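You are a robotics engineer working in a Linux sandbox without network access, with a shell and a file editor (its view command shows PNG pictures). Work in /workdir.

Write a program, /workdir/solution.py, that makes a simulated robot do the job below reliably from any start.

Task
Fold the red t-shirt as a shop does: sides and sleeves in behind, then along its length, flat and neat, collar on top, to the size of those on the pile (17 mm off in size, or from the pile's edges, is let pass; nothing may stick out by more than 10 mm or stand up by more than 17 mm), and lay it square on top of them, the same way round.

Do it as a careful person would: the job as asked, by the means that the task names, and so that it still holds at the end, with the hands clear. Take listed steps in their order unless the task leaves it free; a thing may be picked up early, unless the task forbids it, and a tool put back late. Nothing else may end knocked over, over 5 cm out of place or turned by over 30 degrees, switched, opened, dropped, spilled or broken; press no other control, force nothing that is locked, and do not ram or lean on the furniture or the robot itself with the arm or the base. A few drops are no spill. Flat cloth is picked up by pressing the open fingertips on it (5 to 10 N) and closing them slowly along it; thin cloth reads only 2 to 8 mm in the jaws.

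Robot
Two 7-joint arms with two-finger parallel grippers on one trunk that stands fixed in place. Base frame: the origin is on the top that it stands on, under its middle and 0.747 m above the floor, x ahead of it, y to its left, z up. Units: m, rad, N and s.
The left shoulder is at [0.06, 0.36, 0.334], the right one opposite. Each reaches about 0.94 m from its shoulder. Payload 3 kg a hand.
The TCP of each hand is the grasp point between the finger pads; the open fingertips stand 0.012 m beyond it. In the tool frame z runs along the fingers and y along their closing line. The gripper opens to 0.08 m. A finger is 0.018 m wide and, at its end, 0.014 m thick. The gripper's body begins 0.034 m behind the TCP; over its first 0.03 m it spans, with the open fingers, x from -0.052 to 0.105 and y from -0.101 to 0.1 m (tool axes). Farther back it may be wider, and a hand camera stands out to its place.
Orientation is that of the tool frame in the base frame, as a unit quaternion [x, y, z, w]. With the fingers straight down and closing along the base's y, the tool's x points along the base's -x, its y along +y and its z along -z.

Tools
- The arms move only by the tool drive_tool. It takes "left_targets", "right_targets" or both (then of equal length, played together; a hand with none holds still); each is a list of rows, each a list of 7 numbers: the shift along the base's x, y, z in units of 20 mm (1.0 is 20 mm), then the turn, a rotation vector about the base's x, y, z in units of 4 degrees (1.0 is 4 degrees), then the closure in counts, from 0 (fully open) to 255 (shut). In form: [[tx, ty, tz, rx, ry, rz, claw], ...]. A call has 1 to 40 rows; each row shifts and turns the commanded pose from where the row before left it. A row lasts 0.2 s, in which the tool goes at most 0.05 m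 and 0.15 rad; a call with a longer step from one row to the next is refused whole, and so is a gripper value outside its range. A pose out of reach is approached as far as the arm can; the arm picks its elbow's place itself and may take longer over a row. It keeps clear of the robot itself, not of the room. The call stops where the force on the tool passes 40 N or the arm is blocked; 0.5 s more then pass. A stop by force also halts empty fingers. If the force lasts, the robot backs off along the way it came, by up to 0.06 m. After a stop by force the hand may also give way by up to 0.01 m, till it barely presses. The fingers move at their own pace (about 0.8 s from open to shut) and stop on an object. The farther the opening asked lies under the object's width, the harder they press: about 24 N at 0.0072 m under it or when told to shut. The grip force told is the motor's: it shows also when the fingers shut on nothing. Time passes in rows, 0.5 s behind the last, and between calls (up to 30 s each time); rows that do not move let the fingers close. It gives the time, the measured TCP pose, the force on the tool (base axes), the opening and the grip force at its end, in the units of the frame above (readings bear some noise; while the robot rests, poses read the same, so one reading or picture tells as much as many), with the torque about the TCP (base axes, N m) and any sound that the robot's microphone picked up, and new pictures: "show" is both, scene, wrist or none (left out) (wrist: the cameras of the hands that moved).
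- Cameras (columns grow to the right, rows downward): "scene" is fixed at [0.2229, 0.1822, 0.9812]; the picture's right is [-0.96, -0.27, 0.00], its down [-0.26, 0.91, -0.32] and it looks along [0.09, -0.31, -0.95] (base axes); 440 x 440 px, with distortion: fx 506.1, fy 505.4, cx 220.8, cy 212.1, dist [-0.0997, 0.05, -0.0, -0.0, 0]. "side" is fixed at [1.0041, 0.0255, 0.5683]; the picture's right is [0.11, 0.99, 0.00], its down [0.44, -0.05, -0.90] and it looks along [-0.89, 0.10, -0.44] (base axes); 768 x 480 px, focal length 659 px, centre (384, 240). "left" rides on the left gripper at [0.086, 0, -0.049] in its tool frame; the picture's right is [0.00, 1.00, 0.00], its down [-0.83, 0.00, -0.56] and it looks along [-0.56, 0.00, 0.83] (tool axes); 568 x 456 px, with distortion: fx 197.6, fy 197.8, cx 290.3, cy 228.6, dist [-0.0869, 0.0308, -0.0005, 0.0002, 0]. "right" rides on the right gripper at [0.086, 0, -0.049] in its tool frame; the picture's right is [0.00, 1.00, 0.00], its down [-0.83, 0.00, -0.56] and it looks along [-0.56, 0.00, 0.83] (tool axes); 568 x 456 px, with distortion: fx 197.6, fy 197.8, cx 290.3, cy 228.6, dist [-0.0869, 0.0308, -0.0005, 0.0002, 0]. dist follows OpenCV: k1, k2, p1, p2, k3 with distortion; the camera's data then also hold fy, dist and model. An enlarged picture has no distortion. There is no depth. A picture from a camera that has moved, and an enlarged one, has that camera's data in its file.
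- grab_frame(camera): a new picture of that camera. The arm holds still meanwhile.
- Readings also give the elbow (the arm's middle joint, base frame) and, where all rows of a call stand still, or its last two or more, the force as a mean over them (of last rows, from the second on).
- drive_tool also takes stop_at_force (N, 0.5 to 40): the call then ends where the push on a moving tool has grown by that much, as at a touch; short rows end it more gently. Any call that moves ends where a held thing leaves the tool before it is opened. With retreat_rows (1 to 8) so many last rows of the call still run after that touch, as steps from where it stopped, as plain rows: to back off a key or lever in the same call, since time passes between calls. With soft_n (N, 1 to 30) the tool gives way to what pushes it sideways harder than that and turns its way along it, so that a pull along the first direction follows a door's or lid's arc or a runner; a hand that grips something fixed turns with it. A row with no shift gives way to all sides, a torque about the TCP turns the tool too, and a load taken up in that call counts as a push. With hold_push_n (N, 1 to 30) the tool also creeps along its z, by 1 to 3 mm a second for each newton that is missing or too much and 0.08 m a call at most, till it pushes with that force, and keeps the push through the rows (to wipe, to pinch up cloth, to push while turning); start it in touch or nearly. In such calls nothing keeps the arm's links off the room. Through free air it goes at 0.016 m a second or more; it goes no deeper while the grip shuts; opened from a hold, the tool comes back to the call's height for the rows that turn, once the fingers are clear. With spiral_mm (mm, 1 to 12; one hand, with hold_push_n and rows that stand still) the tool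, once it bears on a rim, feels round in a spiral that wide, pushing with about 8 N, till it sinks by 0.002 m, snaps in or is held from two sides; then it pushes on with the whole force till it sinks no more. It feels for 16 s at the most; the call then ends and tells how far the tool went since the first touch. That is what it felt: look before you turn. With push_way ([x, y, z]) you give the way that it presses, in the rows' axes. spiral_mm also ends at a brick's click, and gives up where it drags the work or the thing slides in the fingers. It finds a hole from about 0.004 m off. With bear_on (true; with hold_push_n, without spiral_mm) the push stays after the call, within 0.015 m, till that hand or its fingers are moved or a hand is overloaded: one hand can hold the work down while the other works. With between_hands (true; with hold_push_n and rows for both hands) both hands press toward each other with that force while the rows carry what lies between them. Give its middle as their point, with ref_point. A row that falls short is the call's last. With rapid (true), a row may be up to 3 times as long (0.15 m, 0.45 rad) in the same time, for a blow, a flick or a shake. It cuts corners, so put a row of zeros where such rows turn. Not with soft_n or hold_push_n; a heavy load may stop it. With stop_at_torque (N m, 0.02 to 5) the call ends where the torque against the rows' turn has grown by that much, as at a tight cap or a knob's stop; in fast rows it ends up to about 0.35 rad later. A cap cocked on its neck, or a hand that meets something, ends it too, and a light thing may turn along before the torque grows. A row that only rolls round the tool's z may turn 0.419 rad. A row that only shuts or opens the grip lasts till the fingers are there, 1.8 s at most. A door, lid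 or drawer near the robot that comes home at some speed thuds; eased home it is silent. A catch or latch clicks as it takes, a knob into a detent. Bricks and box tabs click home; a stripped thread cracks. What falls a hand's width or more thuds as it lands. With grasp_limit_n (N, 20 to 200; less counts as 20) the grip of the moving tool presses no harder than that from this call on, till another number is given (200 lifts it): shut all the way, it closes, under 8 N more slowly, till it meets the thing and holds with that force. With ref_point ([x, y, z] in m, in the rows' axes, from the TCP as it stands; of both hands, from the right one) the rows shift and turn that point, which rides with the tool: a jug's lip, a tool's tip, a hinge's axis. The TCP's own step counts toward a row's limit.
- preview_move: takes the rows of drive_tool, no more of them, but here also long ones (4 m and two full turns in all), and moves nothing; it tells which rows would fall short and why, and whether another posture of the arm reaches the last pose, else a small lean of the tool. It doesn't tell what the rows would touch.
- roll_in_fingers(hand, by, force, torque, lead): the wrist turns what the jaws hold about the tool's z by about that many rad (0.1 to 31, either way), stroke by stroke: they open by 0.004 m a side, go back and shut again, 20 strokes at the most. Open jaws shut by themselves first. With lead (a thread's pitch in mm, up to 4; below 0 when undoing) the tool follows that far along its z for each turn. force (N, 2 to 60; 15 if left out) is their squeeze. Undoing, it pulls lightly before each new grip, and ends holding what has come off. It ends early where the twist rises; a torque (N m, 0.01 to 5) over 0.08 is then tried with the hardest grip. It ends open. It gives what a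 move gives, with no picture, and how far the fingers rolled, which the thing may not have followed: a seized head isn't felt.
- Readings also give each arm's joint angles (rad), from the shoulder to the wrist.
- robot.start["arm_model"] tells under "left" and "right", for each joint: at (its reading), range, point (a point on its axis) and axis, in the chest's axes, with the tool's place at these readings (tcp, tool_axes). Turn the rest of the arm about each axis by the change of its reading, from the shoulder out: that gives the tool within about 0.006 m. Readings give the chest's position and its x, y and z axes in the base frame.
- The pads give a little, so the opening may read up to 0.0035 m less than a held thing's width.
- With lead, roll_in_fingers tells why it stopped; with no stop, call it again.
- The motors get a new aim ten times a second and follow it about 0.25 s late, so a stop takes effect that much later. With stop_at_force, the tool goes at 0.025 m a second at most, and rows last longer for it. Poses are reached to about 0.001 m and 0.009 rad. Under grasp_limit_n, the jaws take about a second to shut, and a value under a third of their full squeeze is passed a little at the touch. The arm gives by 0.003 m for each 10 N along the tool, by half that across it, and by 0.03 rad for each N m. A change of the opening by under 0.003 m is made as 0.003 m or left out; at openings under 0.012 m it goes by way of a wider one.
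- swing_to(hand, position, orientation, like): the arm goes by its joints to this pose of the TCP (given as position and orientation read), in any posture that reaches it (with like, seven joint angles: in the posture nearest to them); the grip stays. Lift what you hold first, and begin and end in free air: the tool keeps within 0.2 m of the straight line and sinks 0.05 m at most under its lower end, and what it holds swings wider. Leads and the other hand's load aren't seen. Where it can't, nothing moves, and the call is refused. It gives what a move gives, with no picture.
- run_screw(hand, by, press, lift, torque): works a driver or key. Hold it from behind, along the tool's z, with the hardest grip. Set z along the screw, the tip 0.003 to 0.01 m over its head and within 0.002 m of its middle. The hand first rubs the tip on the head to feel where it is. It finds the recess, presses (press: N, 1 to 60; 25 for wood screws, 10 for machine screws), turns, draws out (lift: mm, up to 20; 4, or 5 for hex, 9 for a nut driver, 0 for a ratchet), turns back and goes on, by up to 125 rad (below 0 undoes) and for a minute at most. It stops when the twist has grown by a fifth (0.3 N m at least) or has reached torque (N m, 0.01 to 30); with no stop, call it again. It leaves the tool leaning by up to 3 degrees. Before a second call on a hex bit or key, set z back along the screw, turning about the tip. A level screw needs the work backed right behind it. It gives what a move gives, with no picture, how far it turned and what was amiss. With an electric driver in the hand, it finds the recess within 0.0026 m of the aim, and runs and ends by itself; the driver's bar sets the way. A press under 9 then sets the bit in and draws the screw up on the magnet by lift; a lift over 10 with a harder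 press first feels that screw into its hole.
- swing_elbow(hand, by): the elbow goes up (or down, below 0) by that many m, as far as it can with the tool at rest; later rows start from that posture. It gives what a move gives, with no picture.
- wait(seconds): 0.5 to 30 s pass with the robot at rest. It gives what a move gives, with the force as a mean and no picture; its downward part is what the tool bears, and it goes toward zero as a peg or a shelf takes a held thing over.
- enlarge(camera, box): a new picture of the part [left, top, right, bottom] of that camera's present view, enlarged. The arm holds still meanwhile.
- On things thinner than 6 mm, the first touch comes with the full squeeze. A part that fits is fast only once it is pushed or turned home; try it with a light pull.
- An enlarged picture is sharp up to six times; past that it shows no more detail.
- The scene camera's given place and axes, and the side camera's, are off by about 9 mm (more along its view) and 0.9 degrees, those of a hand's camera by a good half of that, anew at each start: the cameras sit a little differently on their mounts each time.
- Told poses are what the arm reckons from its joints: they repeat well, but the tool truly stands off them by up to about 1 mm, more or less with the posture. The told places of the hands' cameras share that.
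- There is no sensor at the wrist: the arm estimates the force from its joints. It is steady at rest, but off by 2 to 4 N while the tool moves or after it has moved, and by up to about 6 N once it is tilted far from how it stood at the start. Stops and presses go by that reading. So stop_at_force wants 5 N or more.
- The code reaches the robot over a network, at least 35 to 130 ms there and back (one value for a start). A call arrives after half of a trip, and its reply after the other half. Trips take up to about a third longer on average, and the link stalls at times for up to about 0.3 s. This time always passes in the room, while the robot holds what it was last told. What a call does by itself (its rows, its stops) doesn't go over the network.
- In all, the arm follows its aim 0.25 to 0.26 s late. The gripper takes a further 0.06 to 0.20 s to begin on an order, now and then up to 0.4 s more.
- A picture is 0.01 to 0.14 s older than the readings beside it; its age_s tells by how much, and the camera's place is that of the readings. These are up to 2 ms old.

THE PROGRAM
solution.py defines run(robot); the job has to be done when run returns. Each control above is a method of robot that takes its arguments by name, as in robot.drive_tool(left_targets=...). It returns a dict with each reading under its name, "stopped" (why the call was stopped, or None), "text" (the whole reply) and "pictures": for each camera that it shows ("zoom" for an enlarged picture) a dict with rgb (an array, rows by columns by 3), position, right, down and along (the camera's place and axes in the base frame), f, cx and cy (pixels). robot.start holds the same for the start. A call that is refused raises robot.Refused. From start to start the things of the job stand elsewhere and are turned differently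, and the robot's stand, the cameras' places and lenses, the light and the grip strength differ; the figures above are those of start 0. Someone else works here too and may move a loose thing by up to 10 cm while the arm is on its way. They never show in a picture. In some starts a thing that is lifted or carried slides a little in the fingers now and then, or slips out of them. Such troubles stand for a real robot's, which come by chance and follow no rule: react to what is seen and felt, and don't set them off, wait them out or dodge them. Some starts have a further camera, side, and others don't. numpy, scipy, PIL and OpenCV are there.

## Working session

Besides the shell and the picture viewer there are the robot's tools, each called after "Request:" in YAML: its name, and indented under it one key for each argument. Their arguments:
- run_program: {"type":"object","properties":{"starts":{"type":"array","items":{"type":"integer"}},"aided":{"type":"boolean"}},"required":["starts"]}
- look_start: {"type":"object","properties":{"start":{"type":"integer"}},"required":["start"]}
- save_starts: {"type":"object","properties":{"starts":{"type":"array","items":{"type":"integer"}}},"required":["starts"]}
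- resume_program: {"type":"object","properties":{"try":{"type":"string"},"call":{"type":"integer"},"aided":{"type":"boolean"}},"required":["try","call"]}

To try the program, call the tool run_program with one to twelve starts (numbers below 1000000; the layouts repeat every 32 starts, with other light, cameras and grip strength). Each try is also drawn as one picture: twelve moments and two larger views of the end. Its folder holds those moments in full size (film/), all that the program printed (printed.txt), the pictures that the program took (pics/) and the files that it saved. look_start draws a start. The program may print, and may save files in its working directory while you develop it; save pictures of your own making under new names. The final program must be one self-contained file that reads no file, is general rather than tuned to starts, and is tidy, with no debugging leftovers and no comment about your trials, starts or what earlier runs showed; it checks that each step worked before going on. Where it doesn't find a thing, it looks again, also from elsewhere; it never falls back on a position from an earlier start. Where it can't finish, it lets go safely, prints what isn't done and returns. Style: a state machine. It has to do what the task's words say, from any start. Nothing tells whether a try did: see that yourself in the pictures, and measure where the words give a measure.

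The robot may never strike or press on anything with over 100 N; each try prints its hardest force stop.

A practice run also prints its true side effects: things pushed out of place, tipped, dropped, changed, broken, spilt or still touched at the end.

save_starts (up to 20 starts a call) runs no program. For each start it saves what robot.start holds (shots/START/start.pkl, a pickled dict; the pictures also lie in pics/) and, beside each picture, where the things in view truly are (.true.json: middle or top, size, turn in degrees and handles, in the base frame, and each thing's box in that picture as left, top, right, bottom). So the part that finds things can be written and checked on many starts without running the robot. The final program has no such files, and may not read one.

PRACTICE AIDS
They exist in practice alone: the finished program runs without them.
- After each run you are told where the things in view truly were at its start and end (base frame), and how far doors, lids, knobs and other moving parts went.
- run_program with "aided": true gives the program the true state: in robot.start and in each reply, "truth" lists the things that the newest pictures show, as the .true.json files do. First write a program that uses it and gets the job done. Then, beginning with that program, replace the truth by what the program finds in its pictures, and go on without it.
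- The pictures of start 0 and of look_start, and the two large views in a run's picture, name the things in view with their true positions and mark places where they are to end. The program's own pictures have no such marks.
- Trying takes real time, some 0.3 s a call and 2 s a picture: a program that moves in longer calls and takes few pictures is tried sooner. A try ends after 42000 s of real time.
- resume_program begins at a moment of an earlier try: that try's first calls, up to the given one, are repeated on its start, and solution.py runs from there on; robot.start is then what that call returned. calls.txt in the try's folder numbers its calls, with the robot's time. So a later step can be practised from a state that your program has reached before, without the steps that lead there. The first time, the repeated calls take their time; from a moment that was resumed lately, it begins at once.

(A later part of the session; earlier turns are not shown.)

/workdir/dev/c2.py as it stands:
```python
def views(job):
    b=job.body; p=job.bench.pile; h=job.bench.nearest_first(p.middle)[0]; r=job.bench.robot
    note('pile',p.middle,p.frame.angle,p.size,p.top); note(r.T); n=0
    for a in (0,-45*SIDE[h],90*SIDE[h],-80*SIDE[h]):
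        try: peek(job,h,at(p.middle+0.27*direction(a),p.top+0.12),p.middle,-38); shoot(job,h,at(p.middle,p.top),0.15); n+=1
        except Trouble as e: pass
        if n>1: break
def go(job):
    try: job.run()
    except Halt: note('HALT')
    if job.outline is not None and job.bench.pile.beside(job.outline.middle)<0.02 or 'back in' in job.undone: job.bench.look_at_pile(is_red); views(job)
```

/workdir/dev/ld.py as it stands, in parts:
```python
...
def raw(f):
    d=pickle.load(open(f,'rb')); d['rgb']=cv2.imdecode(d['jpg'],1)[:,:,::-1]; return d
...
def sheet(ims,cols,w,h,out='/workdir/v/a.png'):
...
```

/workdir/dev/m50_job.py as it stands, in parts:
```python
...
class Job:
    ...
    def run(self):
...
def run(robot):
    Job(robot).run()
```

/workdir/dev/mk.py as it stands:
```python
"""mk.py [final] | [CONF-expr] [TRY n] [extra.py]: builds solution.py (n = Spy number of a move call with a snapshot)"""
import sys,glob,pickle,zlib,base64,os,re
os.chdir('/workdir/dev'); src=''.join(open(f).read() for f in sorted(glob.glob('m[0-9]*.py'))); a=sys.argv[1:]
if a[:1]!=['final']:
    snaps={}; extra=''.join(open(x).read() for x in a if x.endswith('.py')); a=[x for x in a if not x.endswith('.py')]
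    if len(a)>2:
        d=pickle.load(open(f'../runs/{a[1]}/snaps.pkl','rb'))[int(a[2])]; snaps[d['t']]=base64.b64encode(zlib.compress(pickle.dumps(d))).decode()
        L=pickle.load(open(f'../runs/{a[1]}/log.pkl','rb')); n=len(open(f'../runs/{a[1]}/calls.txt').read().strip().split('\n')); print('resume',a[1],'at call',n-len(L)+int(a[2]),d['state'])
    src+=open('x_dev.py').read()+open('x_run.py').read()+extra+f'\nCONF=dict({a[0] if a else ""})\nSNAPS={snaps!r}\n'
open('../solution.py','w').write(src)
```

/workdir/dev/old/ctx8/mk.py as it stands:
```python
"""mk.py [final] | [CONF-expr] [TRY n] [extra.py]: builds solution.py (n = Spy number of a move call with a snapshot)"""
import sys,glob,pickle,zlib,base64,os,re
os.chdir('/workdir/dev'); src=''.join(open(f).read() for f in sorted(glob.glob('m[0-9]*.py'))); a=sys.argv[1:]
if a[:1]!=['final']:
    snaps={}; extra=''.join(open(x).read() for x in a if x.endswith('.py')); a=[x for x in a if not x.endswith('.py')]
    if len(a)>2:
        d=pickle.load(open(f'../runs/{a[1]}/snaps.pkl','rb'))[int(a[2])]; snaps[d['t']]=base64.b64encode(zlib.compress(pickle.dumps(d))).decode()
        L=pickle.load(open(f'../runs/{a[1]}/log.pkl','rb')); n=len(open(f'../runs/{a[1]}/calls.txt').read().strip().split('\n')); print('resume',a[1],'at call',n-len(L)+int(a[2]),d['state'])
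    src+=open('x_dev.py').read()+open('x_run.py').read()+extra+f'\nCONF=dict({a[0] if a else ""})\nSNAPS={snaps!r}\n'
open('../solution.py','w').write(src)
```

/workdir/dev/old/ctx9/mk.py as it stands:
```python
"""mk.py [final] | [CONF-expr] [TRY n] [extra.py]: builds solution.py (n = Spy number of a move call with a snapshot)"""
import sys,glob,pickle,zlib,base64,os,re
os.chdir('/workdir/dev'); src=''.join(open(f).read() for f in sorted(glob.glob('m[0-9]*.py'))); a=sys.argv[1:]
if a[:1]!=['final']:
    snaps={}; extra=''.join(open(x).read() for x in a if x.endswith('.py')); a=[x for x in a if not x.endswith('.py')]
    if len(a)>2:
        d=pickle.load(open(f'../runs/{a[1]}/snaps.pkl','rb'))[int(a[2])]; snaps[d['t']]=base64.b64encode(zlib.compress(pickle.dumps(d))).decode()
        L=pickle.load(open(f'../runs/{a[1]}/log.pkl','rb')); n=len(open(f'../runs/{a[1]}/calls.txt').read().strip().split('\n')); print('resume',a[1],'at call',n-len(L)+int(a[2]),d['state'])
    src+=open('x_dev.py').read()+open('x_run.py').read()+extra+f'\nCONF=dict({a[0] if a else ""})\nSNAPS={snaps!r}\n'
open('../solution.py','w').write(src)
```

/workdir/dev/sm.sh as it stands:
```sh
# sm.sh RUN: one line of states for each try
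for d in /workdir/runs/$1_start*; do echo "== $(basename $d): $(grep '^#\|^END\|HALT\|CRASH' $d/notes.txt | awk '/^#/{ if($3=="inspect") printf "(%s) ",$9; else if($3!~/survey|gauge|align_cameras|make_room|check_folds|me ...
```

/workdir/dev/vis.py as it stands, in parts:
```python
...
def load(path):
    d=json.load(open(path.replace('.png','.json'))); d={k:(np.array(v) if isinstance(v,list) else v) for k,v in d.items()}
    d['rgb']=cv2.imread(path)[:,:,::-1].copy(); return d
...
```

```bash
cd /workdir/dev; mkdir -p old/ctx10; cp m[0-9]*.py old/ctx10/; python3 mk.py "go=go,most=dict(make_room=1,inspect=9,recover=4)" c2.py; python3 - <<'E'
import glob,json
s=set()
for f in glob.glob('/workdir/shots/*/pics/*scene*.true.json')+glob.glob('/workdir/shots/*/pics/*side*.true.json'):
    d=json.load(open(f)); d=d if isinstance(d,list) else d.get('things',d)
    for t in d:
        if 'blue' in t['name']: s.add(tuple(t['size']))
print(s)
E
```

```text
{(0.189, 0.229, 0.021)}
```

Request:
run_program:
  starts: [96,98,101,103,105,112]
  aided: true

```text
start 96: the program crashed; ended at 5 s after 7 calls; force stops 0; side effects: none; picture: runs/061_start96/film.png
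truly, at the start (base frame, m): red t-shirt middle [0.292, 0.045, 0.014], its own corners (two of the hem, then the upper outer ends) [[0.328, 0.087, -0.004], [0.291, 0.038, -0.006], [0.236, 0.087, -0.006], [0.38, -0.041, -0.006]], the middle of its top edge [0.265, -0.006, -0.005], 22% lying open; folded blue t-shirt middle [0.279, 0.497, 0.045], turned 71.0 degrees; folded yellow t-shirt middle [0.271, 0.503, 0.023], turned 72.0 degrees; folded green t-shirt middle [0.275, 0.494, 0.003], turned 70.0 degrees
truly, at the end (base frame, m): red t-shirt middle [0.292, 0.045, 0.014], its own corners (two of the hem, then the upper outer ends) [[0.328, 0.087, -0.004], [0.291, 0.038, -0.006], [0.236, 0.087, -0.006], [0.38, -0.041, -0.006]], the middle of its top edge [0.265, -0.006, -0.005], 22% lying open
Traceback (most recent call last):
  File "solution.py", line 2012, in run
    try: CONF.get('go',Job.run)(job)
         ~~~~~~~~~~~~~~~~~~~~~~^^^^^
  File "solution.py", line 2025, in go
    try: job.run()
         ~~~~~~~^^
  File "solution.py", line 1366, in run
    state = state()
  File "solution.py", line 1982, in g
    return f(self)
  File "solution.py", line 1426, in gauge
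    spot = bench.sites([0], ring, {hand: [[0, 0, 0]]}, price, 1)[0].origin
           ~~~~~~~~~~~^^^^^^^^^^^^^^^^^^^^^^^^^^^^^^^^^^^^^^^^^^
  File "solution.py", line 1079, in sites
    row[good] += price(origins[good], angle) if price else 0
                 ~~~~~^^^^^^^^^^^^^^^^^^^^^^
  File "solution.py", line 1423, in price
    gaps = np.linalg.norm(origins[:, None] - cloth, axis=2).min(axis=1)
ValueError: zero-size array to reduction operation minimum which has no identity

start 98: the program ran to its end; ended at 411 s after 252 calls; force stops 0; side effects: none; picture: runs/061_start98/film.png
truly, at the start (base frame, m): red t-shirt middle [0.213, -0.05, 0.017], its own corners (two of the hem, then the upper outer ends) [[0.266, -0.033, -0.002], [0.208, -0.056, -0.003], [0.188, 0.015, -0.004], [0.244, -0.17, -0.004]], the middle of its top edge [0.164, -0.08, -0.003], 22% lying open; folded blue t-shirt middle [0.4, 0.418, 0.047], turned 72.0 degrees; folded yellow t-shirt middle [0.391, 0.425, 0.026], turned 73.0 degrees; folded green t-shirt middle [0.396, 0.419, 0.005], turned 70.0 degrees
truly, at the end (base frame, m): red t-shirt middle [0.287, -0.104, 0.011], its own corners (two of the hem, then the upper outer ends) [[0.274, -0.17, 0.005], [0.24, -0.166, 0.003], [0.292, -0.138, 0.021], [0.36, -0.122, 0.009]], the middle of its top edge [0.273, -0.149, 0.039], 23% lying open; folded blue t-shirt middle [0.4, 0.418, 0.047], turned 72.0 degrees; folded yellow t-shirt middle [0.391, 0.425, 0.026], turned 73.0 degrees; folded green t-shirt middle [0.396, 0.419, 0.005], turned 70.0 degrees
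slide: not enough aim for the left arm near [0.23 0.12 0.07]
check_packet: the folded t-shirt has not got the size of the others, with its front on top

start 101: the program ran to its end; ended at 313 s after 204 calls; force stops 0; side effects: tee pile was pushed out of place; picture: runs/061_start101/film.png
truly, at the start (base frame, m): red t-shirt middle [0.187, 0.141, 0.017], its own corners (two of the hem, then the upper outer ends) [[0.14, 0.112, -0.002], [0.19, 0.147, -0.003], [0.227, 0.084, -0.004], [0.129, 0.25, -0.003]], the middle of its top edge [0.228, 0.182, -0.003], 22% lying open
truly, at the end (base frame, m): red t-shirt middle [0.516, -0.021, 0.003], its own corners (two of the hem, then the upper outer ends) [[0.375, 0.036, 0.013], [0.615, 0.227, -0.003], [0.36, 0.096, -0.003], [0.571, -0.251, 0.03]], the middle of its top edge [0.44, -0.154, -0.003], 54% lying open; folded blue t-shirt middle [0.37, -0.425, 0.047], turned -75.0 degrees; folded yellow t-shirt middle [0.38, -0.426, 0.026], turned -74.0 degrees; folded green t-shirt middle [0.373, -0.42, 0.005], turned -77.0 degrees

start 103: the program ran to its end; ended at 507 s after 331 calls; force stops 0; side effects: tee pile was pushed out of place; picture: runs/061_start103/film.png
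truly, at the start (base frame, m): red t-shirt middle [0.155, -0.117, 0.017], its own corners (two of the hem, then the upper outer ends) [[0.114, -0.155, -0.002], [0.157, -0.11, -0.003], [0.206, -0.165, -0.004], [0.076, -0.022, -0.003]], the middle of its top edge [0.187, -0.069, -0.003], 22% lying open; folded blue t-shirt middle [0.374, -0.514, 0.047], turned -105.0 degrees; folded yellow t-shirt middle [0.382, -0.517, 0.026], turned -103.0 degrees; folded green t-shirt middle [0.376, -0.509, 0.005], turned -106.0 degrees
truly, at the end (base frame, m): red t-shirt middle [0.453, -0.196, 0.068], its own corners (two of the hem, then the upper outer ends) [[0.513, -0.182, 0.066], [0.506, -0.243, 0.068], [0.513, -0.167, 0.074], [0.49, -0.234, 0.067]], the middle of its top edge [0.572, -0.216, 0.045], 31% lying open; folded blue t-shirt middle [0.453, -0.196, 0.047], turned -105.0 degrees; folded yellow t-shirt middle [0.46, -0.199, 0.026], turned -103.0 degrees; folded green t-shirt middle [0.455, -0.191, 0.005], turned -106.0 degrees
edges beyond those of the pile, in mm: [[0, 12], [12, 13]]
check_pile: the t-shirt does not lie square on the pile

start 105: the program crashed; ended at 5 s after 7 calls; force stops 0; side effects: none; picture: runs/061_start105/film.png
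truly, at the start (base frame, m): red t-shirt middle [0.252, 0.116, 0.019], its own corners (two of the hem, then the upper outer ends) [[0.302, 0.139, 0.0], [0.248, 0.11, -0.001], [0.219, 0.178, -0.002], [0.296, 0.001, -0.001]], the middle of its top edge [0.206, 0.081, -0.001], 22% lying open; folded blue t-shirt middle [0.193, 0.572, 0.049], turned 83.0 degrees; folded green t-shirt middle [0.189, 0.574, 0.007], turned 82.0 degrees
truly, at the end (base frame, m): red t-shirt middle [0.252, 0.116, 0.019], its own corners (two of the hem, then the upper outer ends) [[0.302, 0.139, 0.0], [0.248, 0.11, -0.001], [0.219, 0.178, -0.002], [0.296, 0.001, -0.001]], the middle of its top edge [0.206, 0.081, -0.001], 22% lying open
Traceback (most recent call last):
  File "solution.py", line 2012, in run
    try: CONF.get('go',Job.run)(job)
         ~~~~~~~~~~~~~~~~~~~~~~^^^^^
  File "solution.py", line 2025, in go
    try: job.run()
         ~~~~~~~^^
  File "solution.py", line 1366, in run
    state = state()
  File "solution.py", line 1982, in g
    return f(self)
  File "solution.py", line 1426, in gauge
    spot = bench.sites([0], ring, {hand: [[0, 0, 0]]}, price, 1)[0].origin
           ~~~~~~~~~~~^^^^^^^^^^^^^^^^^^^^^^^^^^^^^^^^^^^^^^^^^^
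  File "solution.py", line 1079, in sites
    row[good] += price(origins[good], angle) if price else 0
                 ~~~~~^^^^^^^^^^^^^^^^^^^^^^
  File "solution.py", line 1423, in price
    gaps = np.linalg.norm(origins[:, None] - cloth, axis=2).min(axis=1)
ValueError: zero-size array to reduction operation minimum which has no identity

start 112: the program ran to its end; ended at 398 s after 235 calls; force stops 0; side effects: none; picture: runs/061_start112/film.png
truly, at the start (base frame, m): red t-shirt middle [0.221, 0.026, 0.013], its own corners (two of the hem, then the upper outer ends) [[0.27, 0.052, -0.006], [0.217, 0.02, -0.007], [0.184, 0.085, -0.008], [0.272, -0.086, -0.007]], the middle of its top edge [0.177, -0.012, -0.007], 22% lying open; folded blue t-shirt middle [0.311, 0.449, 0.043], turned 95.0 degrees; folded yellow t-shirt middle [0.298, 0.445, 0.022], turned 96.0 degrees; folded green t-shirt middle [0.304, 0.44, 0.001], turned 93.0 degrees
truly, at the end (base frame, m): red t-shirt middle [0.316, 0.437, 0.067], its own corners (two of the hem, then the upper outer ends) [[0.252, 0.428, 0.063], [0.234, 0.445, 0.066], [0.277, 0.382, 0.079], [0.315, 0.379, 0.063]], the middle of its top edge [0.218, 0.42, 0.055], 25% lying open; folded blue t-shirt middle [0.311, 0.445, 0.043], turned 96.0 degrees; folded yellow t-shirt middle [0.299, 0.441, 0.022], turned 97.0 degrees; folded green t-shirt middle [0.305, 0.436, 0.001], turned 94.0 degrees
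edges beyond those of the pile, in mm: [[-5, 3], [-8, 16]]
Done: the red t-shirt lies folded on the pile.
```

```bash
cd /workdir/dev; sh sm.sh 061; cat ov.py; cat ps.py
```

```text
== 061_start101: (0.22) draw:59 gather:59 (0.22) draw:78 (0.35) spread:94 (0.68) spread:110 (0.69) hem:128 (0.78) hem:143 (0.81) hem:157 (0.81) draw:172 (0.51) spread:188 (0.54) HALT END t 313.1 w 1773 
== 061_start103: (0.22) draw:34 gather:34 (0.22) draw:55 (0.39) spread:72 (0.54) spread:89 (0.67) hem:106 (0.96) side:122 side:138 length:156 slide:156 length:172 check_packet:196 slide:199 check_packet:213 slide:215 check_packet:229 slide:231 check_packet:246 fetch_pile:248 check_packet:275 carry:278 pat:295 check_pile:322 recover:323 HALT END t 506.5 w 2709 
PRINT edges beyond those of the pile, in mm: [[0, 12], [12, 13]]
PRINT check_pile: the t-shirt does not lie square on the pile
== 061_start105: CRASH Traceback (most recent call last): 
ValueError: zero-size array to reduction operation minimum which has no identity
== 061_start112: (0.22) draw:34 (0.45) spread:51 (0.44) spread:69 (0.68) hem:87 (0.92) side:101 side:118 length:134 slide:134 length:150 check_packet:173 carry:176 pat:194 check_pile:224 END t 398.2 w 2401 
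PRINT edges beyond those of the pile, in mm: [[-5, 3], [-8, 16]]
PRINT Done: the red t-shirt lies folded on the pile.
== 061_start96: CRASH Traceback (most recent call last): 
ValueError: zero-size array to reduction operation minimum which has no identity
== 061_start98: (0.22) draw:34 (0.44) spread:49 (0.54) hem:67 (0.73) hem:81 draw:81 gather:86 (0.56) spread:107 (0.7) hem:125 (0.8) side:140 side:156 slide:156 recover:168 side:173 slide:173 side:187 length:203 slide:203 length:218 check_packet:244 recover:247 HALT END t 410.9 w 1972 
PRINT slide: not enough aim for the left arm near [0.23 0.12 0.07]
PRINT check_packet: the folded t-shirt has not got the size of the others, with its front on top
"""ov.py run... : every look of these runs, rectified, with outline, truth and the following pinch"""
from ld import *
def looks(run):
    L=log(run); sn=snaps(run); out=[]
    for i,e in enumerate(L):
        if e['call']=='enlarge' and L[i-1]['call']=='enlarge' :
            k=max([k for k in sn if k<=e['n']],default=min(sn)); b=sn[k]['bench']; ps=[]
            for j in(i-1,i):
                h=L[j]['kw']['camera']; p=pic(f'/workdir/runs/{run}/p{j+1:03d}_zoom.pkl'); m=[x for x in L[:j] if h+'_orientation' in x]
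                if m: p.correct(pose(m[-1],h),b['camera_shifts'][h],b['camera_turns'][h] if 'camera_turns' in b else np.zeros(3))
                ps.append(p)
            T=[t for x in L[:i+1] for t in x.get('truth') or [] if t['name']=='red t-shirt']
            grips=[]
            for x in L[i+1:]:
                if x['call']=='enlarge': break
                hs=[h for h in S.HANDS if x['kw'].get(h+'_targets') and x['kw'][h+'_targets'][-1][6]==255]
                if hs: grips=[pose(x,h) for h in hs]; break
            out.append((e['n'],ps,b,T[-1] if T else None,grips))
    return out
def draw(ps,b,T,grips,half=None,fit=True):
    tb=b['table']; z=tb.height+0.005
    r=S.Outline(ps,S.is_red,z,tb,S.Grid(*S.WORK_AREA,0.005)); lo,hi=r.points.min(0),r.points.max(0); half=half or (hi-lo).max()/2+0.04; c=(lo+hi)/2
    o=S.Outline(ps,S.is_red,z,tb,S.Grid(lo-.05,hi+.05,0.0015)); g=S.Grid(c-half,c+half,half/300)
    p=min(ps,key=lambda p:S.norm(p.position[:2]-c)); im=g.flatten(p,z)[0].copy()
    px=lambda xy:np.int32(g.index(xy)[...,::-1]*8)
    for k in cv2.findContours(o.mask.astype(np.uint8),0,1)[0]: cv2.polylines(im,[px(o.grid.low+k[:,0,::-1]*o.grid.cell)],1,(0,255,0),1,cv2.LINE_AA,3)
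    if T:
        for i,q in enumerate(T['own_corners']+[T['neck']]): cv2.circle(im,tuple(px(q[:2])),24,(0,0,255),-1,8,3)
    for P in grips:
        d=S.direction(P[3]+90)*0.018; cv2.line(im,tuple(px(P[:2]-d)),tuple(px(P[:2]+d)),(0,255,255),2,8,3)
    im=np.ascontiguousarray(im[::-1,::-1])
    if T:
        for i,q in enumerate(T['own_corners']+[T['neck']]): cv2.putText(im,'0123N'[i],tuple(600-px(q[:2])//8+4),0,0.6,(0,0,255),2)
    return im,o
if __name__=='__main__':
    ims=[]
    for a in sys.argv[2:]:
        run,*sel=a.split(':'); ls=looks(run)
        for n,ps,b,T,grips in ([ls[int(i)] for i in sel[0].split(',') if -len(ls)<=int(i)<len(ls)] if sel else ls[1:]):
            im,o=draw(ps,b,T,grips); ims.append((im,f'{run} #{n} A{o.area:.3f}'+(f" open {T['lies_open']} top {T['top_z']-b['table'].height:.3f}" if T else '')))
    c=int(sys.argv[1]); w=min(600,1500//c); sheet(ims,c,w,w)
"""ps.py run cols n...: these pictures"""
from ld import *
run=sys.argv[1]; c=int(sys.argv[2]); ns=[]
for a in sys.argv[3:]: lo,*hi=a.split('-'); ns+=range(int(lo),int((hi or [lo])[0])+1)
fs=[f for n in ns for f in glob.glob(f'../runs/{run}/p{n:03d}_*.pkl')]
up=lambda d:d['rgb'][::-1,::-1] if d['down'][2]>0.05 else d['rgb']
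sheet([(up(raw(f)),f.split('/')[-1][1:6]) for f in fs],c,1500//c,int(1500//c*0.8))
```

```bash
cd /workdir/dev; python3 - <<'E'
from ld import *
ims=[]
for run in('061_start96','061_start105'):
    for f in sorted(glob.glob(f'../runs/{run}/p0*.pkl')): ims.append((raw(f)['rgb'],run[4:]+f.split('/')[-1]+str(raw(f)['kw'])))
    print(open(f'../runs/{run}/calls.txt').read()[:900])
sheet(ims,4,375,300)
E
```

```text
1 2.0 s drive_tool
2 2.2 s grab_frame
3 2.3 s grab_frame
4 4.4 s drive_tool
5 4.5 s grab_frame
6 4.6 s grab_frame
7 4.8 s enlarge

1 2.8 s drive_tool
2 2.9 s grab_frame
3 3.1 s grab_frame
4 4.8 s drive_tool
5 5.0 s grab_frame
6 5.1 s grab_frame
7 5.2 s enlarge
```

View /workdir/v/a.png

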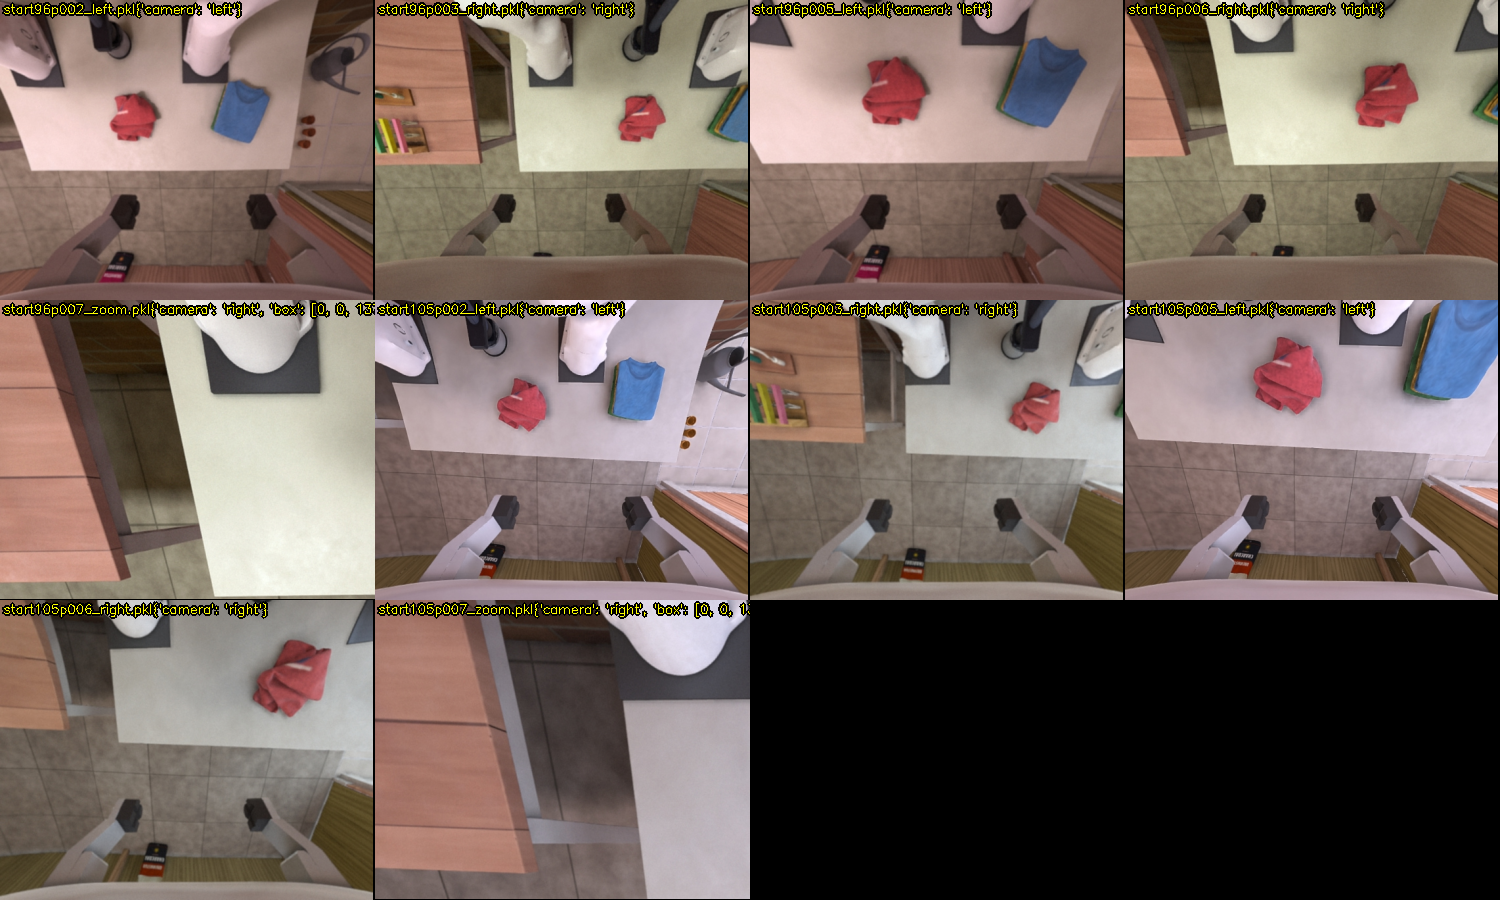

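```bash
cd /workdir/dev; python3 ov.py 4 061_start101
```

```text
(no output)
```

View /workdir/v/a.png

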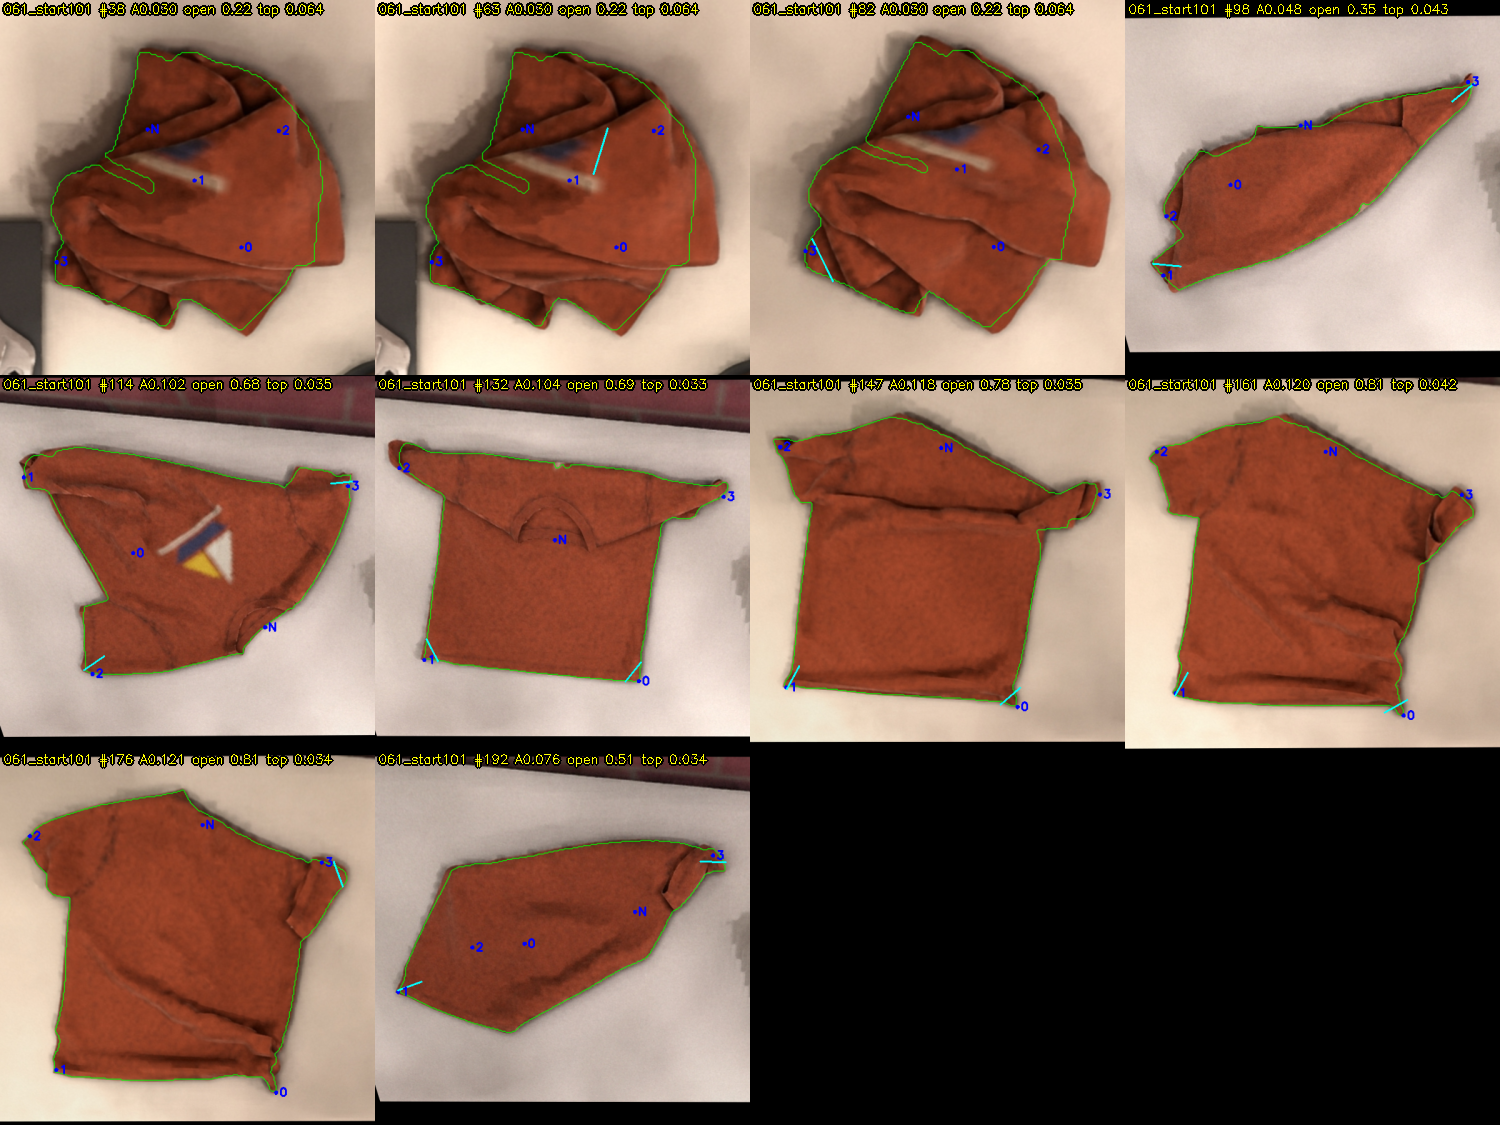

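```bash
cd /workdir/dev; python3 ov.py 5 061_start98; cp ../v/a.png ../v/b.png; python3 ov.py 5 061_start112 061_start103:3,4,5,6,7,8,9,10,11,12,13
```

```text
(no output)
```

View /workdir/v/b.png

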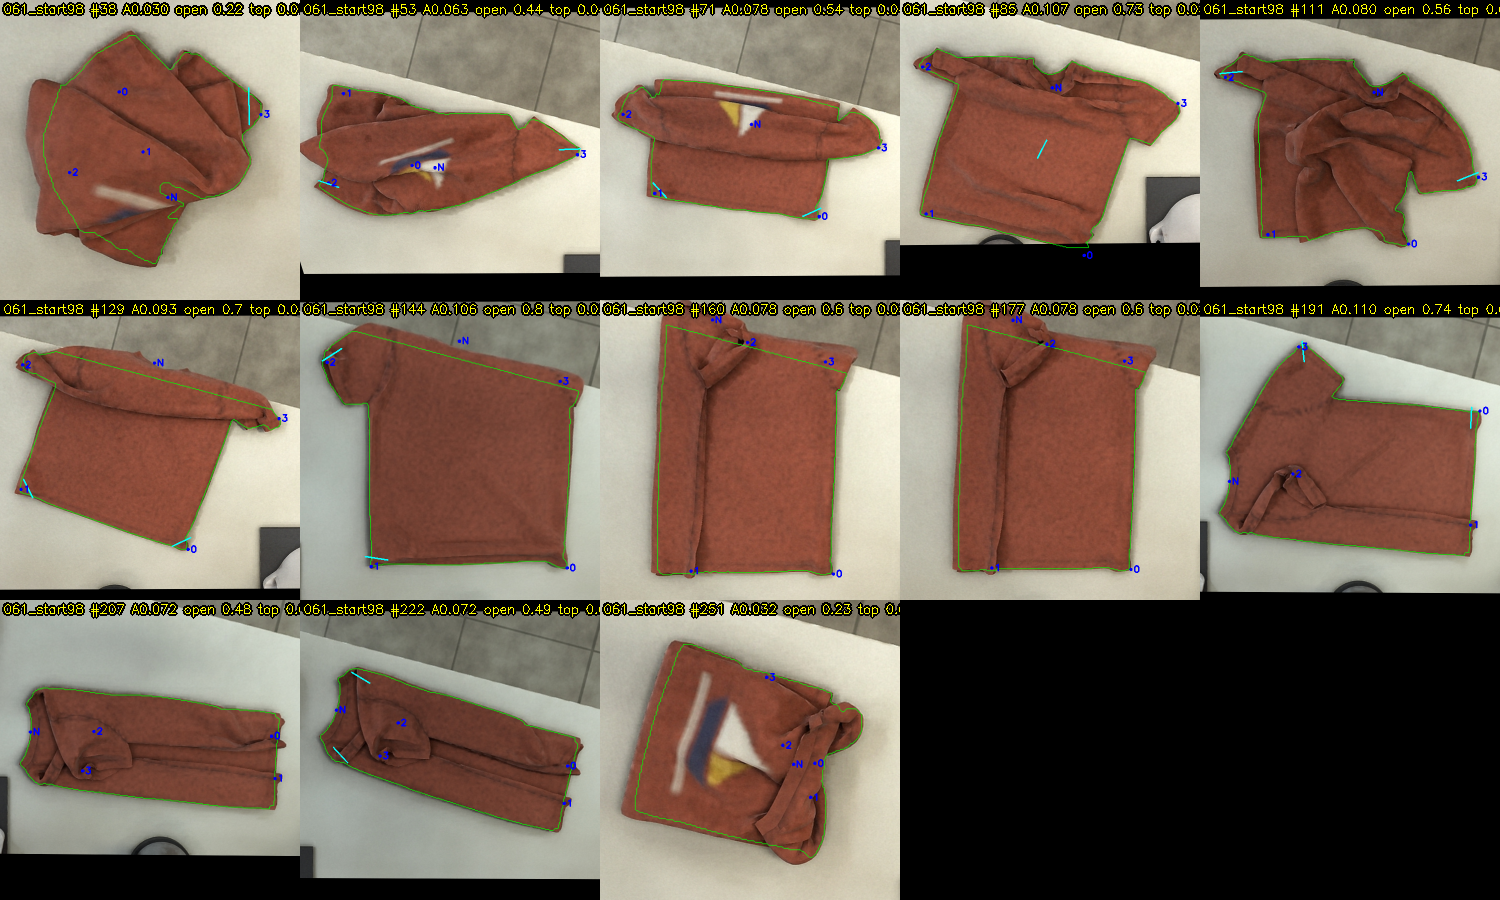

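View /workdir/v/a.png

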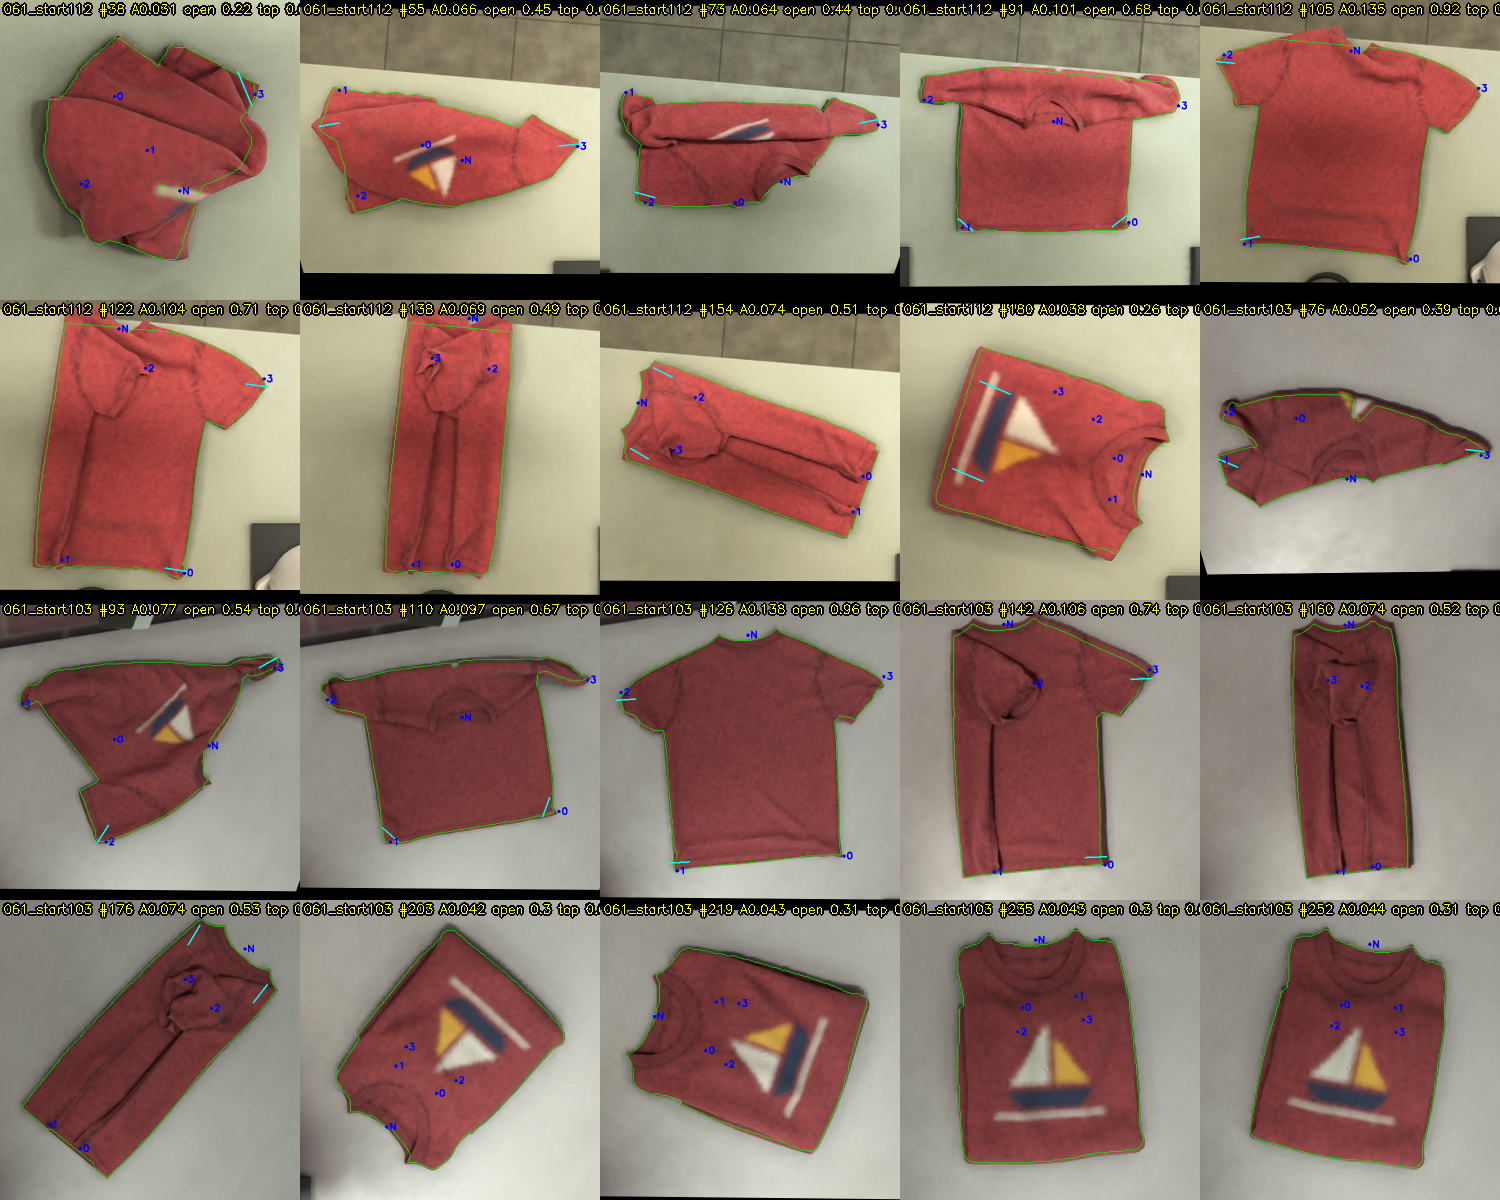

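```bash
cd /workdir/dev; cat fin.py top.py; for r in 98 103 112; do echo == $r; sed -n '/fold_length/,$p' ../runs/061_start$r/notes.txt | cut -c1-330; done
```

```text
"""fin.py run...: last three zooms, first rectified"""
from top import *
ims=[]
for run in sys.argv[1:]:
    L=log(run); z=[e for e in L if e['call']=='enlarge'][-3:]; p,b=P(run,z[0]['n'],z[0]['kw']['camera']); T=[t for e in L for t in e.get('truth') or [] if t['name']=='red t-shirt'][-1]
    ims+=[(rect(p,b['pile'].frame,b['pile'].top+0.016),f"{run} top {T['top_z']-b['pile'].top:.3f}")]+[raw(f"../runs/{run}/p{e['n']:03d}_zoom.pkl")['rgb'][::-1,::-1] for e in z[1:]]
sheet(ims,3,450,360)
"""top.py run:n:hand:z ... : rectified picture in the pile's frame with widths"""
from ld import *
def P(run,n,h):
    L=log(run); b=list(snaps(run).values())[-1]['bench']; p=pic(glob.glob(f'../runs/{run}/p{n:03d}_*.pkl')[0]); m=[x for x in L[:n] if h+'_orientation' in x]
    p.position+=S.rotation(pose(m[-1],h))@b['camera_shifts'][h]; return p,b
def rect(p,f,z):
    g=S.Grid((-0.04,-0.15),(0.28,0.15),0.0007); xy=f.place(g.xy); px=p.project(np.dstack([xy,np.full(g.shape,z)])).astype(np.float32)
    im=cv2.remap(p.rgb,px[...,0],px[...,1],cv2.INTER_LINEAR); t=S.tones(im,np.ones(g.shape,bool)); m=S.largest_patch(S.is_red(*t))
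    if m.sum()<20000: m=S.largest_patch(S.is_blue(*t))
    q=g.xy[m]; print('along',np.round([q[:,0].min(),q[:,0].max()],3),'across',np.round([q[:,1].min(),q[:,1].max()],3),'widths',[round(float(np.ptp(q[abs(q[:,0]-a)<.002,1])),3) for a in q[:,0].min()+np.arange(0.02,0.2,0.025)])
    cv2.rectangle(im,tuple(np.int32(g.index([-.005,-.0945])[::-1])),tuple(np.int32(g.index([.224,.0945])[::-1])),(0,255,0),1); return im[::-1,::-1]
if __name__=='__main__':
    ims=[]
    for a in sys.argv[1:]:
        run,n,h,z,*f=a.split(':'); p,b=P(run,int(n),dict(l='left',r='right')[h]); f=[float(x) for x in f]
        ims.append((rect(p,S.Frame(f[:2],f[2]) if f else b['pile'].frame,float(z)),a))
    sheet(ims,min(4,len(ims)),375,400)
== 98
#207 (m203) fold_length t 343.9 w 1647 open 0.48 top 0.028
#207 (m203) slide t 343.9 w 1651 open 0.48 top 0.028
   plan 0 cost 0.4 l [0.271, 0.139][-32, 16]->[0.416, 0.133, -0.005][-44, 16, 0] r [0.247, -0.101][54, 14]->[0.343, -0.096, -0.005][42, 14, 0]
#217 (m217) check_folds t 360.5 w 1738 open 0.49 top 0.028
#222 (m218) fold_length t 362.3 w 1744 open 0.49 top 0.028
   plan 5 cost 23.8 l [0.449, 0.18][-31, 33]->[0.325, -0.197, 0.017][-18, 37, -12] r [0.315, 0.215][134, 31]->[0.197, -0.146, 0.017][117, 37, 13]
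   press l z0.0038 y0.0013 F[2.5, 1.6, 3.5] r z0.0021 y0.0020 F[1.0, -2.6, 4.2]
   shut 0.002 0.005
#235 (m235) measure_pile t 395.1 w 1951 open 0.23 top 0.062
#246 (m244) check_packet t 406.4 w 1967 open 0.23 top 0.062
PRINT check_packet: the folded t-shirt has not got the size of the others, with its front on top
#251 (m247) recover t 409.2 w 1971 open 0.23 top 0.062
#252 (m252) make_room t 410.9 w 1972 open 0.23 top 0.062
HALT
END t 410.9 w 1972
== 103
#160 (m156) fold_length t 234.7 w 1366 open 0.52 top 0.035
#160 (m156) slide t 234.7 w 1372 open 0.52 top 0.035
   plan 0 cost 0.8 l [0.333, 0.042][-19, 3]->[0.392, 0.107, -0.004][-67, 3, 0] r [0.573, -0.054][53, 0]->[0.482, -0.136, -0.004][5, 0, 0]
#170 (m170) check_folds t 253.1 w 1471 open 0.53 top 0.033
#176 (m172) fold_length t 257.9 w 1478 open 0.53 top 0.033
   plan 0 cost 19.4 l [0.594, -0.066][59, 20]->[0.311, 0.196, 0.018][49, 33, 10] r [0.502, -0.17][52, -17]->[0.215, 0.094, 0.018][62, -9, 9]
   press l z0.0044 y0.0019 F[1.1, -0.2, 4.7] r z0.0041 y0.0016 F[-0.5, 0.9, 4.5]
   shut 0.003 0.004
#187 (m187) measure_pile t 283.2 w 1782 open 0.3 top 0.029
#198 (m196) check_packet t 292.9 w 1798 open 0.3 top 0.029
#203 (m199) slide t 302.0 w 1823 open 0.3 top 0.029
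   plan 0 cost 2.8 l [0.274, 0.184][-42, 21]->[0.429, 0.143, -0.004][-112, 21, 0] r [0.346, 0.016][106, -9]->[0.296, 0.018, -0.004][36, -9, 0]
#213 (m213) check_packet t 333.0 w 1924 open 0.31 top 0.028
#219 (m215) slide t 339.3 w 1942 open 0.31 top 0.028
   plan 0 cost 4.9 l [0.339, 0.169][40, 3]->[0.462, 0.091, -0.004][-30, 3, 0] r [0.387, 0.001][92, -11]->[0.321, -0.012, -0.004][22, -11, 0]
#229 (m229) check_packet t 364.8 w 2033 open 0.3 top 0.025
#235 (m231) slide t 370.1 w 2046 open 0.3 top 0.025
   plan 0 cost 14.4 l [0.311, 0.092][-46, -8]->[0.305, 0.107, -0.004][-61, -8, 0] r [0.455, -0.004][14, 9]->[0.419, -0.023, -0.004][-1, 9, 0]
#246 (m246) check_packet t 390.6 w 2118 open 0.31 top 0.024
#252 (m248) fetch_pile t 395.0 w 2124 open 0.31 top 0.024
   plan 0 cost 0.3 r [0.374, -0.515][1, 10]->[0.456, -0.187, 0.062][1, 10, 0]
#267 (m265) measure_pile t 416.7 w 2152 open 0.31 top 0.024
#277 (m275) check_packet t 425.8 w 2160 open 0.31 top 0.024
#282 (m278) carry t 427.5 w 2164 open 0.31 top 0.024
   plan 0 cost 16.1 l [0.289, 0.106][-103, -19]->[0.403, -0.133, 0.073][-103, -18, -1] r [0.271, 0.008][81, -16]->[0.379, -0.23, 0.073][85, -22, -6]
   press l z0.0096 y0.0011 F[-0.5, -0.6, 2.2] r z0.0075 y0.0015 F[0.9, 0.5, 5.1]
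   shut 0.012 0.011
#295 (m295) pat t 459.6 w 2417 open 0.3 top 0.094
   plan 0 cost 0.1 r [0.492, -0.206][-14, 0]->[0.492, -0.206, 0.059][-14, 0, 0]
   plan 0 cost 0.1 r [0.429, -0.191][-14, 4]->[0.429, -0.191, 0.059][-14, 4, 0]
   plan 0 cost 0.1 r [0.384, -0.138][-14, 4]->[0.384, -0.138, 0.059][-14, 4, 0]
   plan 0 cost 0.2 r [0.364, -0.216][-14, 10]->[0.364, -0.216, 0.059][-14, 10, 0]
#322 (m322) check_pile t 498.1 w 2701 open 0.31 top 0.089
PRINT edges beyond those of the pile, in mm: [[0, 12], [12, 13]]
PRINT check_pile: the t-shirt does not lie square on the pile
#325 (m323) recover t 499.7 w 2703 open 0.31 top 0.089
#326 (m326) make_room t 501.2 w 2704 open 0.31 top 0.089
HALT
pile [0.453, -0.197] 346.082 [0.219, 0.176] 0.059
{'name': 'red t-shirt', 'centre': [0.453, -0.196, 0.068], 'corners': [[0.547, -0.308, 0.057], [0.591, -0.13, 0.056], [0.369, -0.083, 0.063], [0.336, -0.264, 0.071]], 'top_z': 0.089, 'own_corners': [[0.513, -0.182, 0.066], [0.506, -0.243, 0.068], [0.513, -0.167, 0.074], [0.49, -0.234, 0.067]], 'lies_open': 0.31, 'neck': [0.572, -
END t 506.5 w 2709
== 112
#138 (m134) fold_length t 233.0 w 1299 open 0.49 top 0.021
#138 (m134) slide t 233.0 w 1306 open 0.49 top 0.021
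   plan 0 cost 2.9 l [0.438, 0.022][-95, -3]->[0.327, 0.139, -0.008][-17, -3, 0] r [0.222, -0.074][26, 4]->[0.376, -0.092, -0.008][104, 4, 0]
#148 (m148) check_folds t 254.2 w 1401 open 0.51 top 0.022
#154 (m150) fold_length t 258.9 w 1407 open 0.51 top 0.022
   plan 0 cost 16.0 l [0.331, 0.181][-31, 2]->[0.202, -0.174, 0.014][-47, -18, -13] r [0.47, 0.141][-27, 34]->[0.334, -0.233, 0.014][-21, 32, -13]
   press l z0.0044 y0.0019 F[0.4, 2.2, 4.5] r z0.0035 y0.0010 F[-1.7, -1.8, 4.9]
   shut 0.003 0.002
#164 (m164) measure_pile t 282.8 w 1610 open 0.26 top 0.031
#175 (m173) check_packet t 292.6 w 1634 open 0.26 top 0.031
#180 (m176) carry t 296.7 w 1641 open 0.26 top 0.031
   plan 1 cost 50.5 l [0.27, -0.04][-23, -9]->[0.368, 0.505, 0.071][-98, -16, 2] r [0.366, -0.069][157, -22]->[0.377, 0.406, 0.071][83, -29, -4]
   press l z0.0076 y0.0015 F[2.2, 1.1, 4.1] r z0.0099 y0.0014 F[-0.6, -2.0, 5.0]
STOP 190 stopped in row 12 (left hand): the held thing left the tool; the commanded pose is now the measured one
   shut 0.013 0.013
   press l z0.0085 y0.0000 F[3.2, -0.3, 3.1] r z0.0107 y0.0000 F[-1.7, -0.3, 2.6]
   shut 0.008 0.01
#194 (m194) pat t 342.8 w 2087 open 0.24 top 0.094
   plan 0 cost 2.4 l [0.269, 0.446][9, 31]->[0.269, 0.446, 0.057][9, 31, 0]
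   plan 0 cost 0.1 l [0.334, 0.452][5, 18]->[0.334, 0.452, 0.057][5, 18, 0]
   plan 0 cost 0.1 l [0.394, 0.417][5, 12]->[0.394, 0.417, 0.057][5, 12, 0]
   plan 0 cost 0.1 l [0.386, 0.497][5, 10]->[0.386, 0.497, 0.057][5, 10, 0]
#224 (m224) check_pile t 383.3 w 2388 open 0.25 top 0.088
PRINT edges beyond those of the pile, in mm: [[-5, 3], [-8, 16]]
#227 (m225) finish t 384.7 w 2391 open 0.25 top 0.088
PRINT Done: the red t-shirt lies folded on the pile.
pile [0.31, 0.45] 185.427 [0.218, 0.176] 0.057
{'name': 'red t-shirt', 'centre': [0.316, 0.437, 0.067], 'corners': [[0.401, 0.538, 0.066], [0.202, 0.513, 0.073], [0.219, 0.336, 0.065], [0.407, 0.366, 0.065]], 'top_z': 0.088, 'own_corners': [[0.252, 0.428, 0.063], [0.234, 0.445, 0.066], [0.277, 0.382, 0.079], [0.315, 0.379, 0.063]], 'lies_open': 0.25, 'neck': [0.218, 0.42, 0.
END t 398.2 w 2401
```

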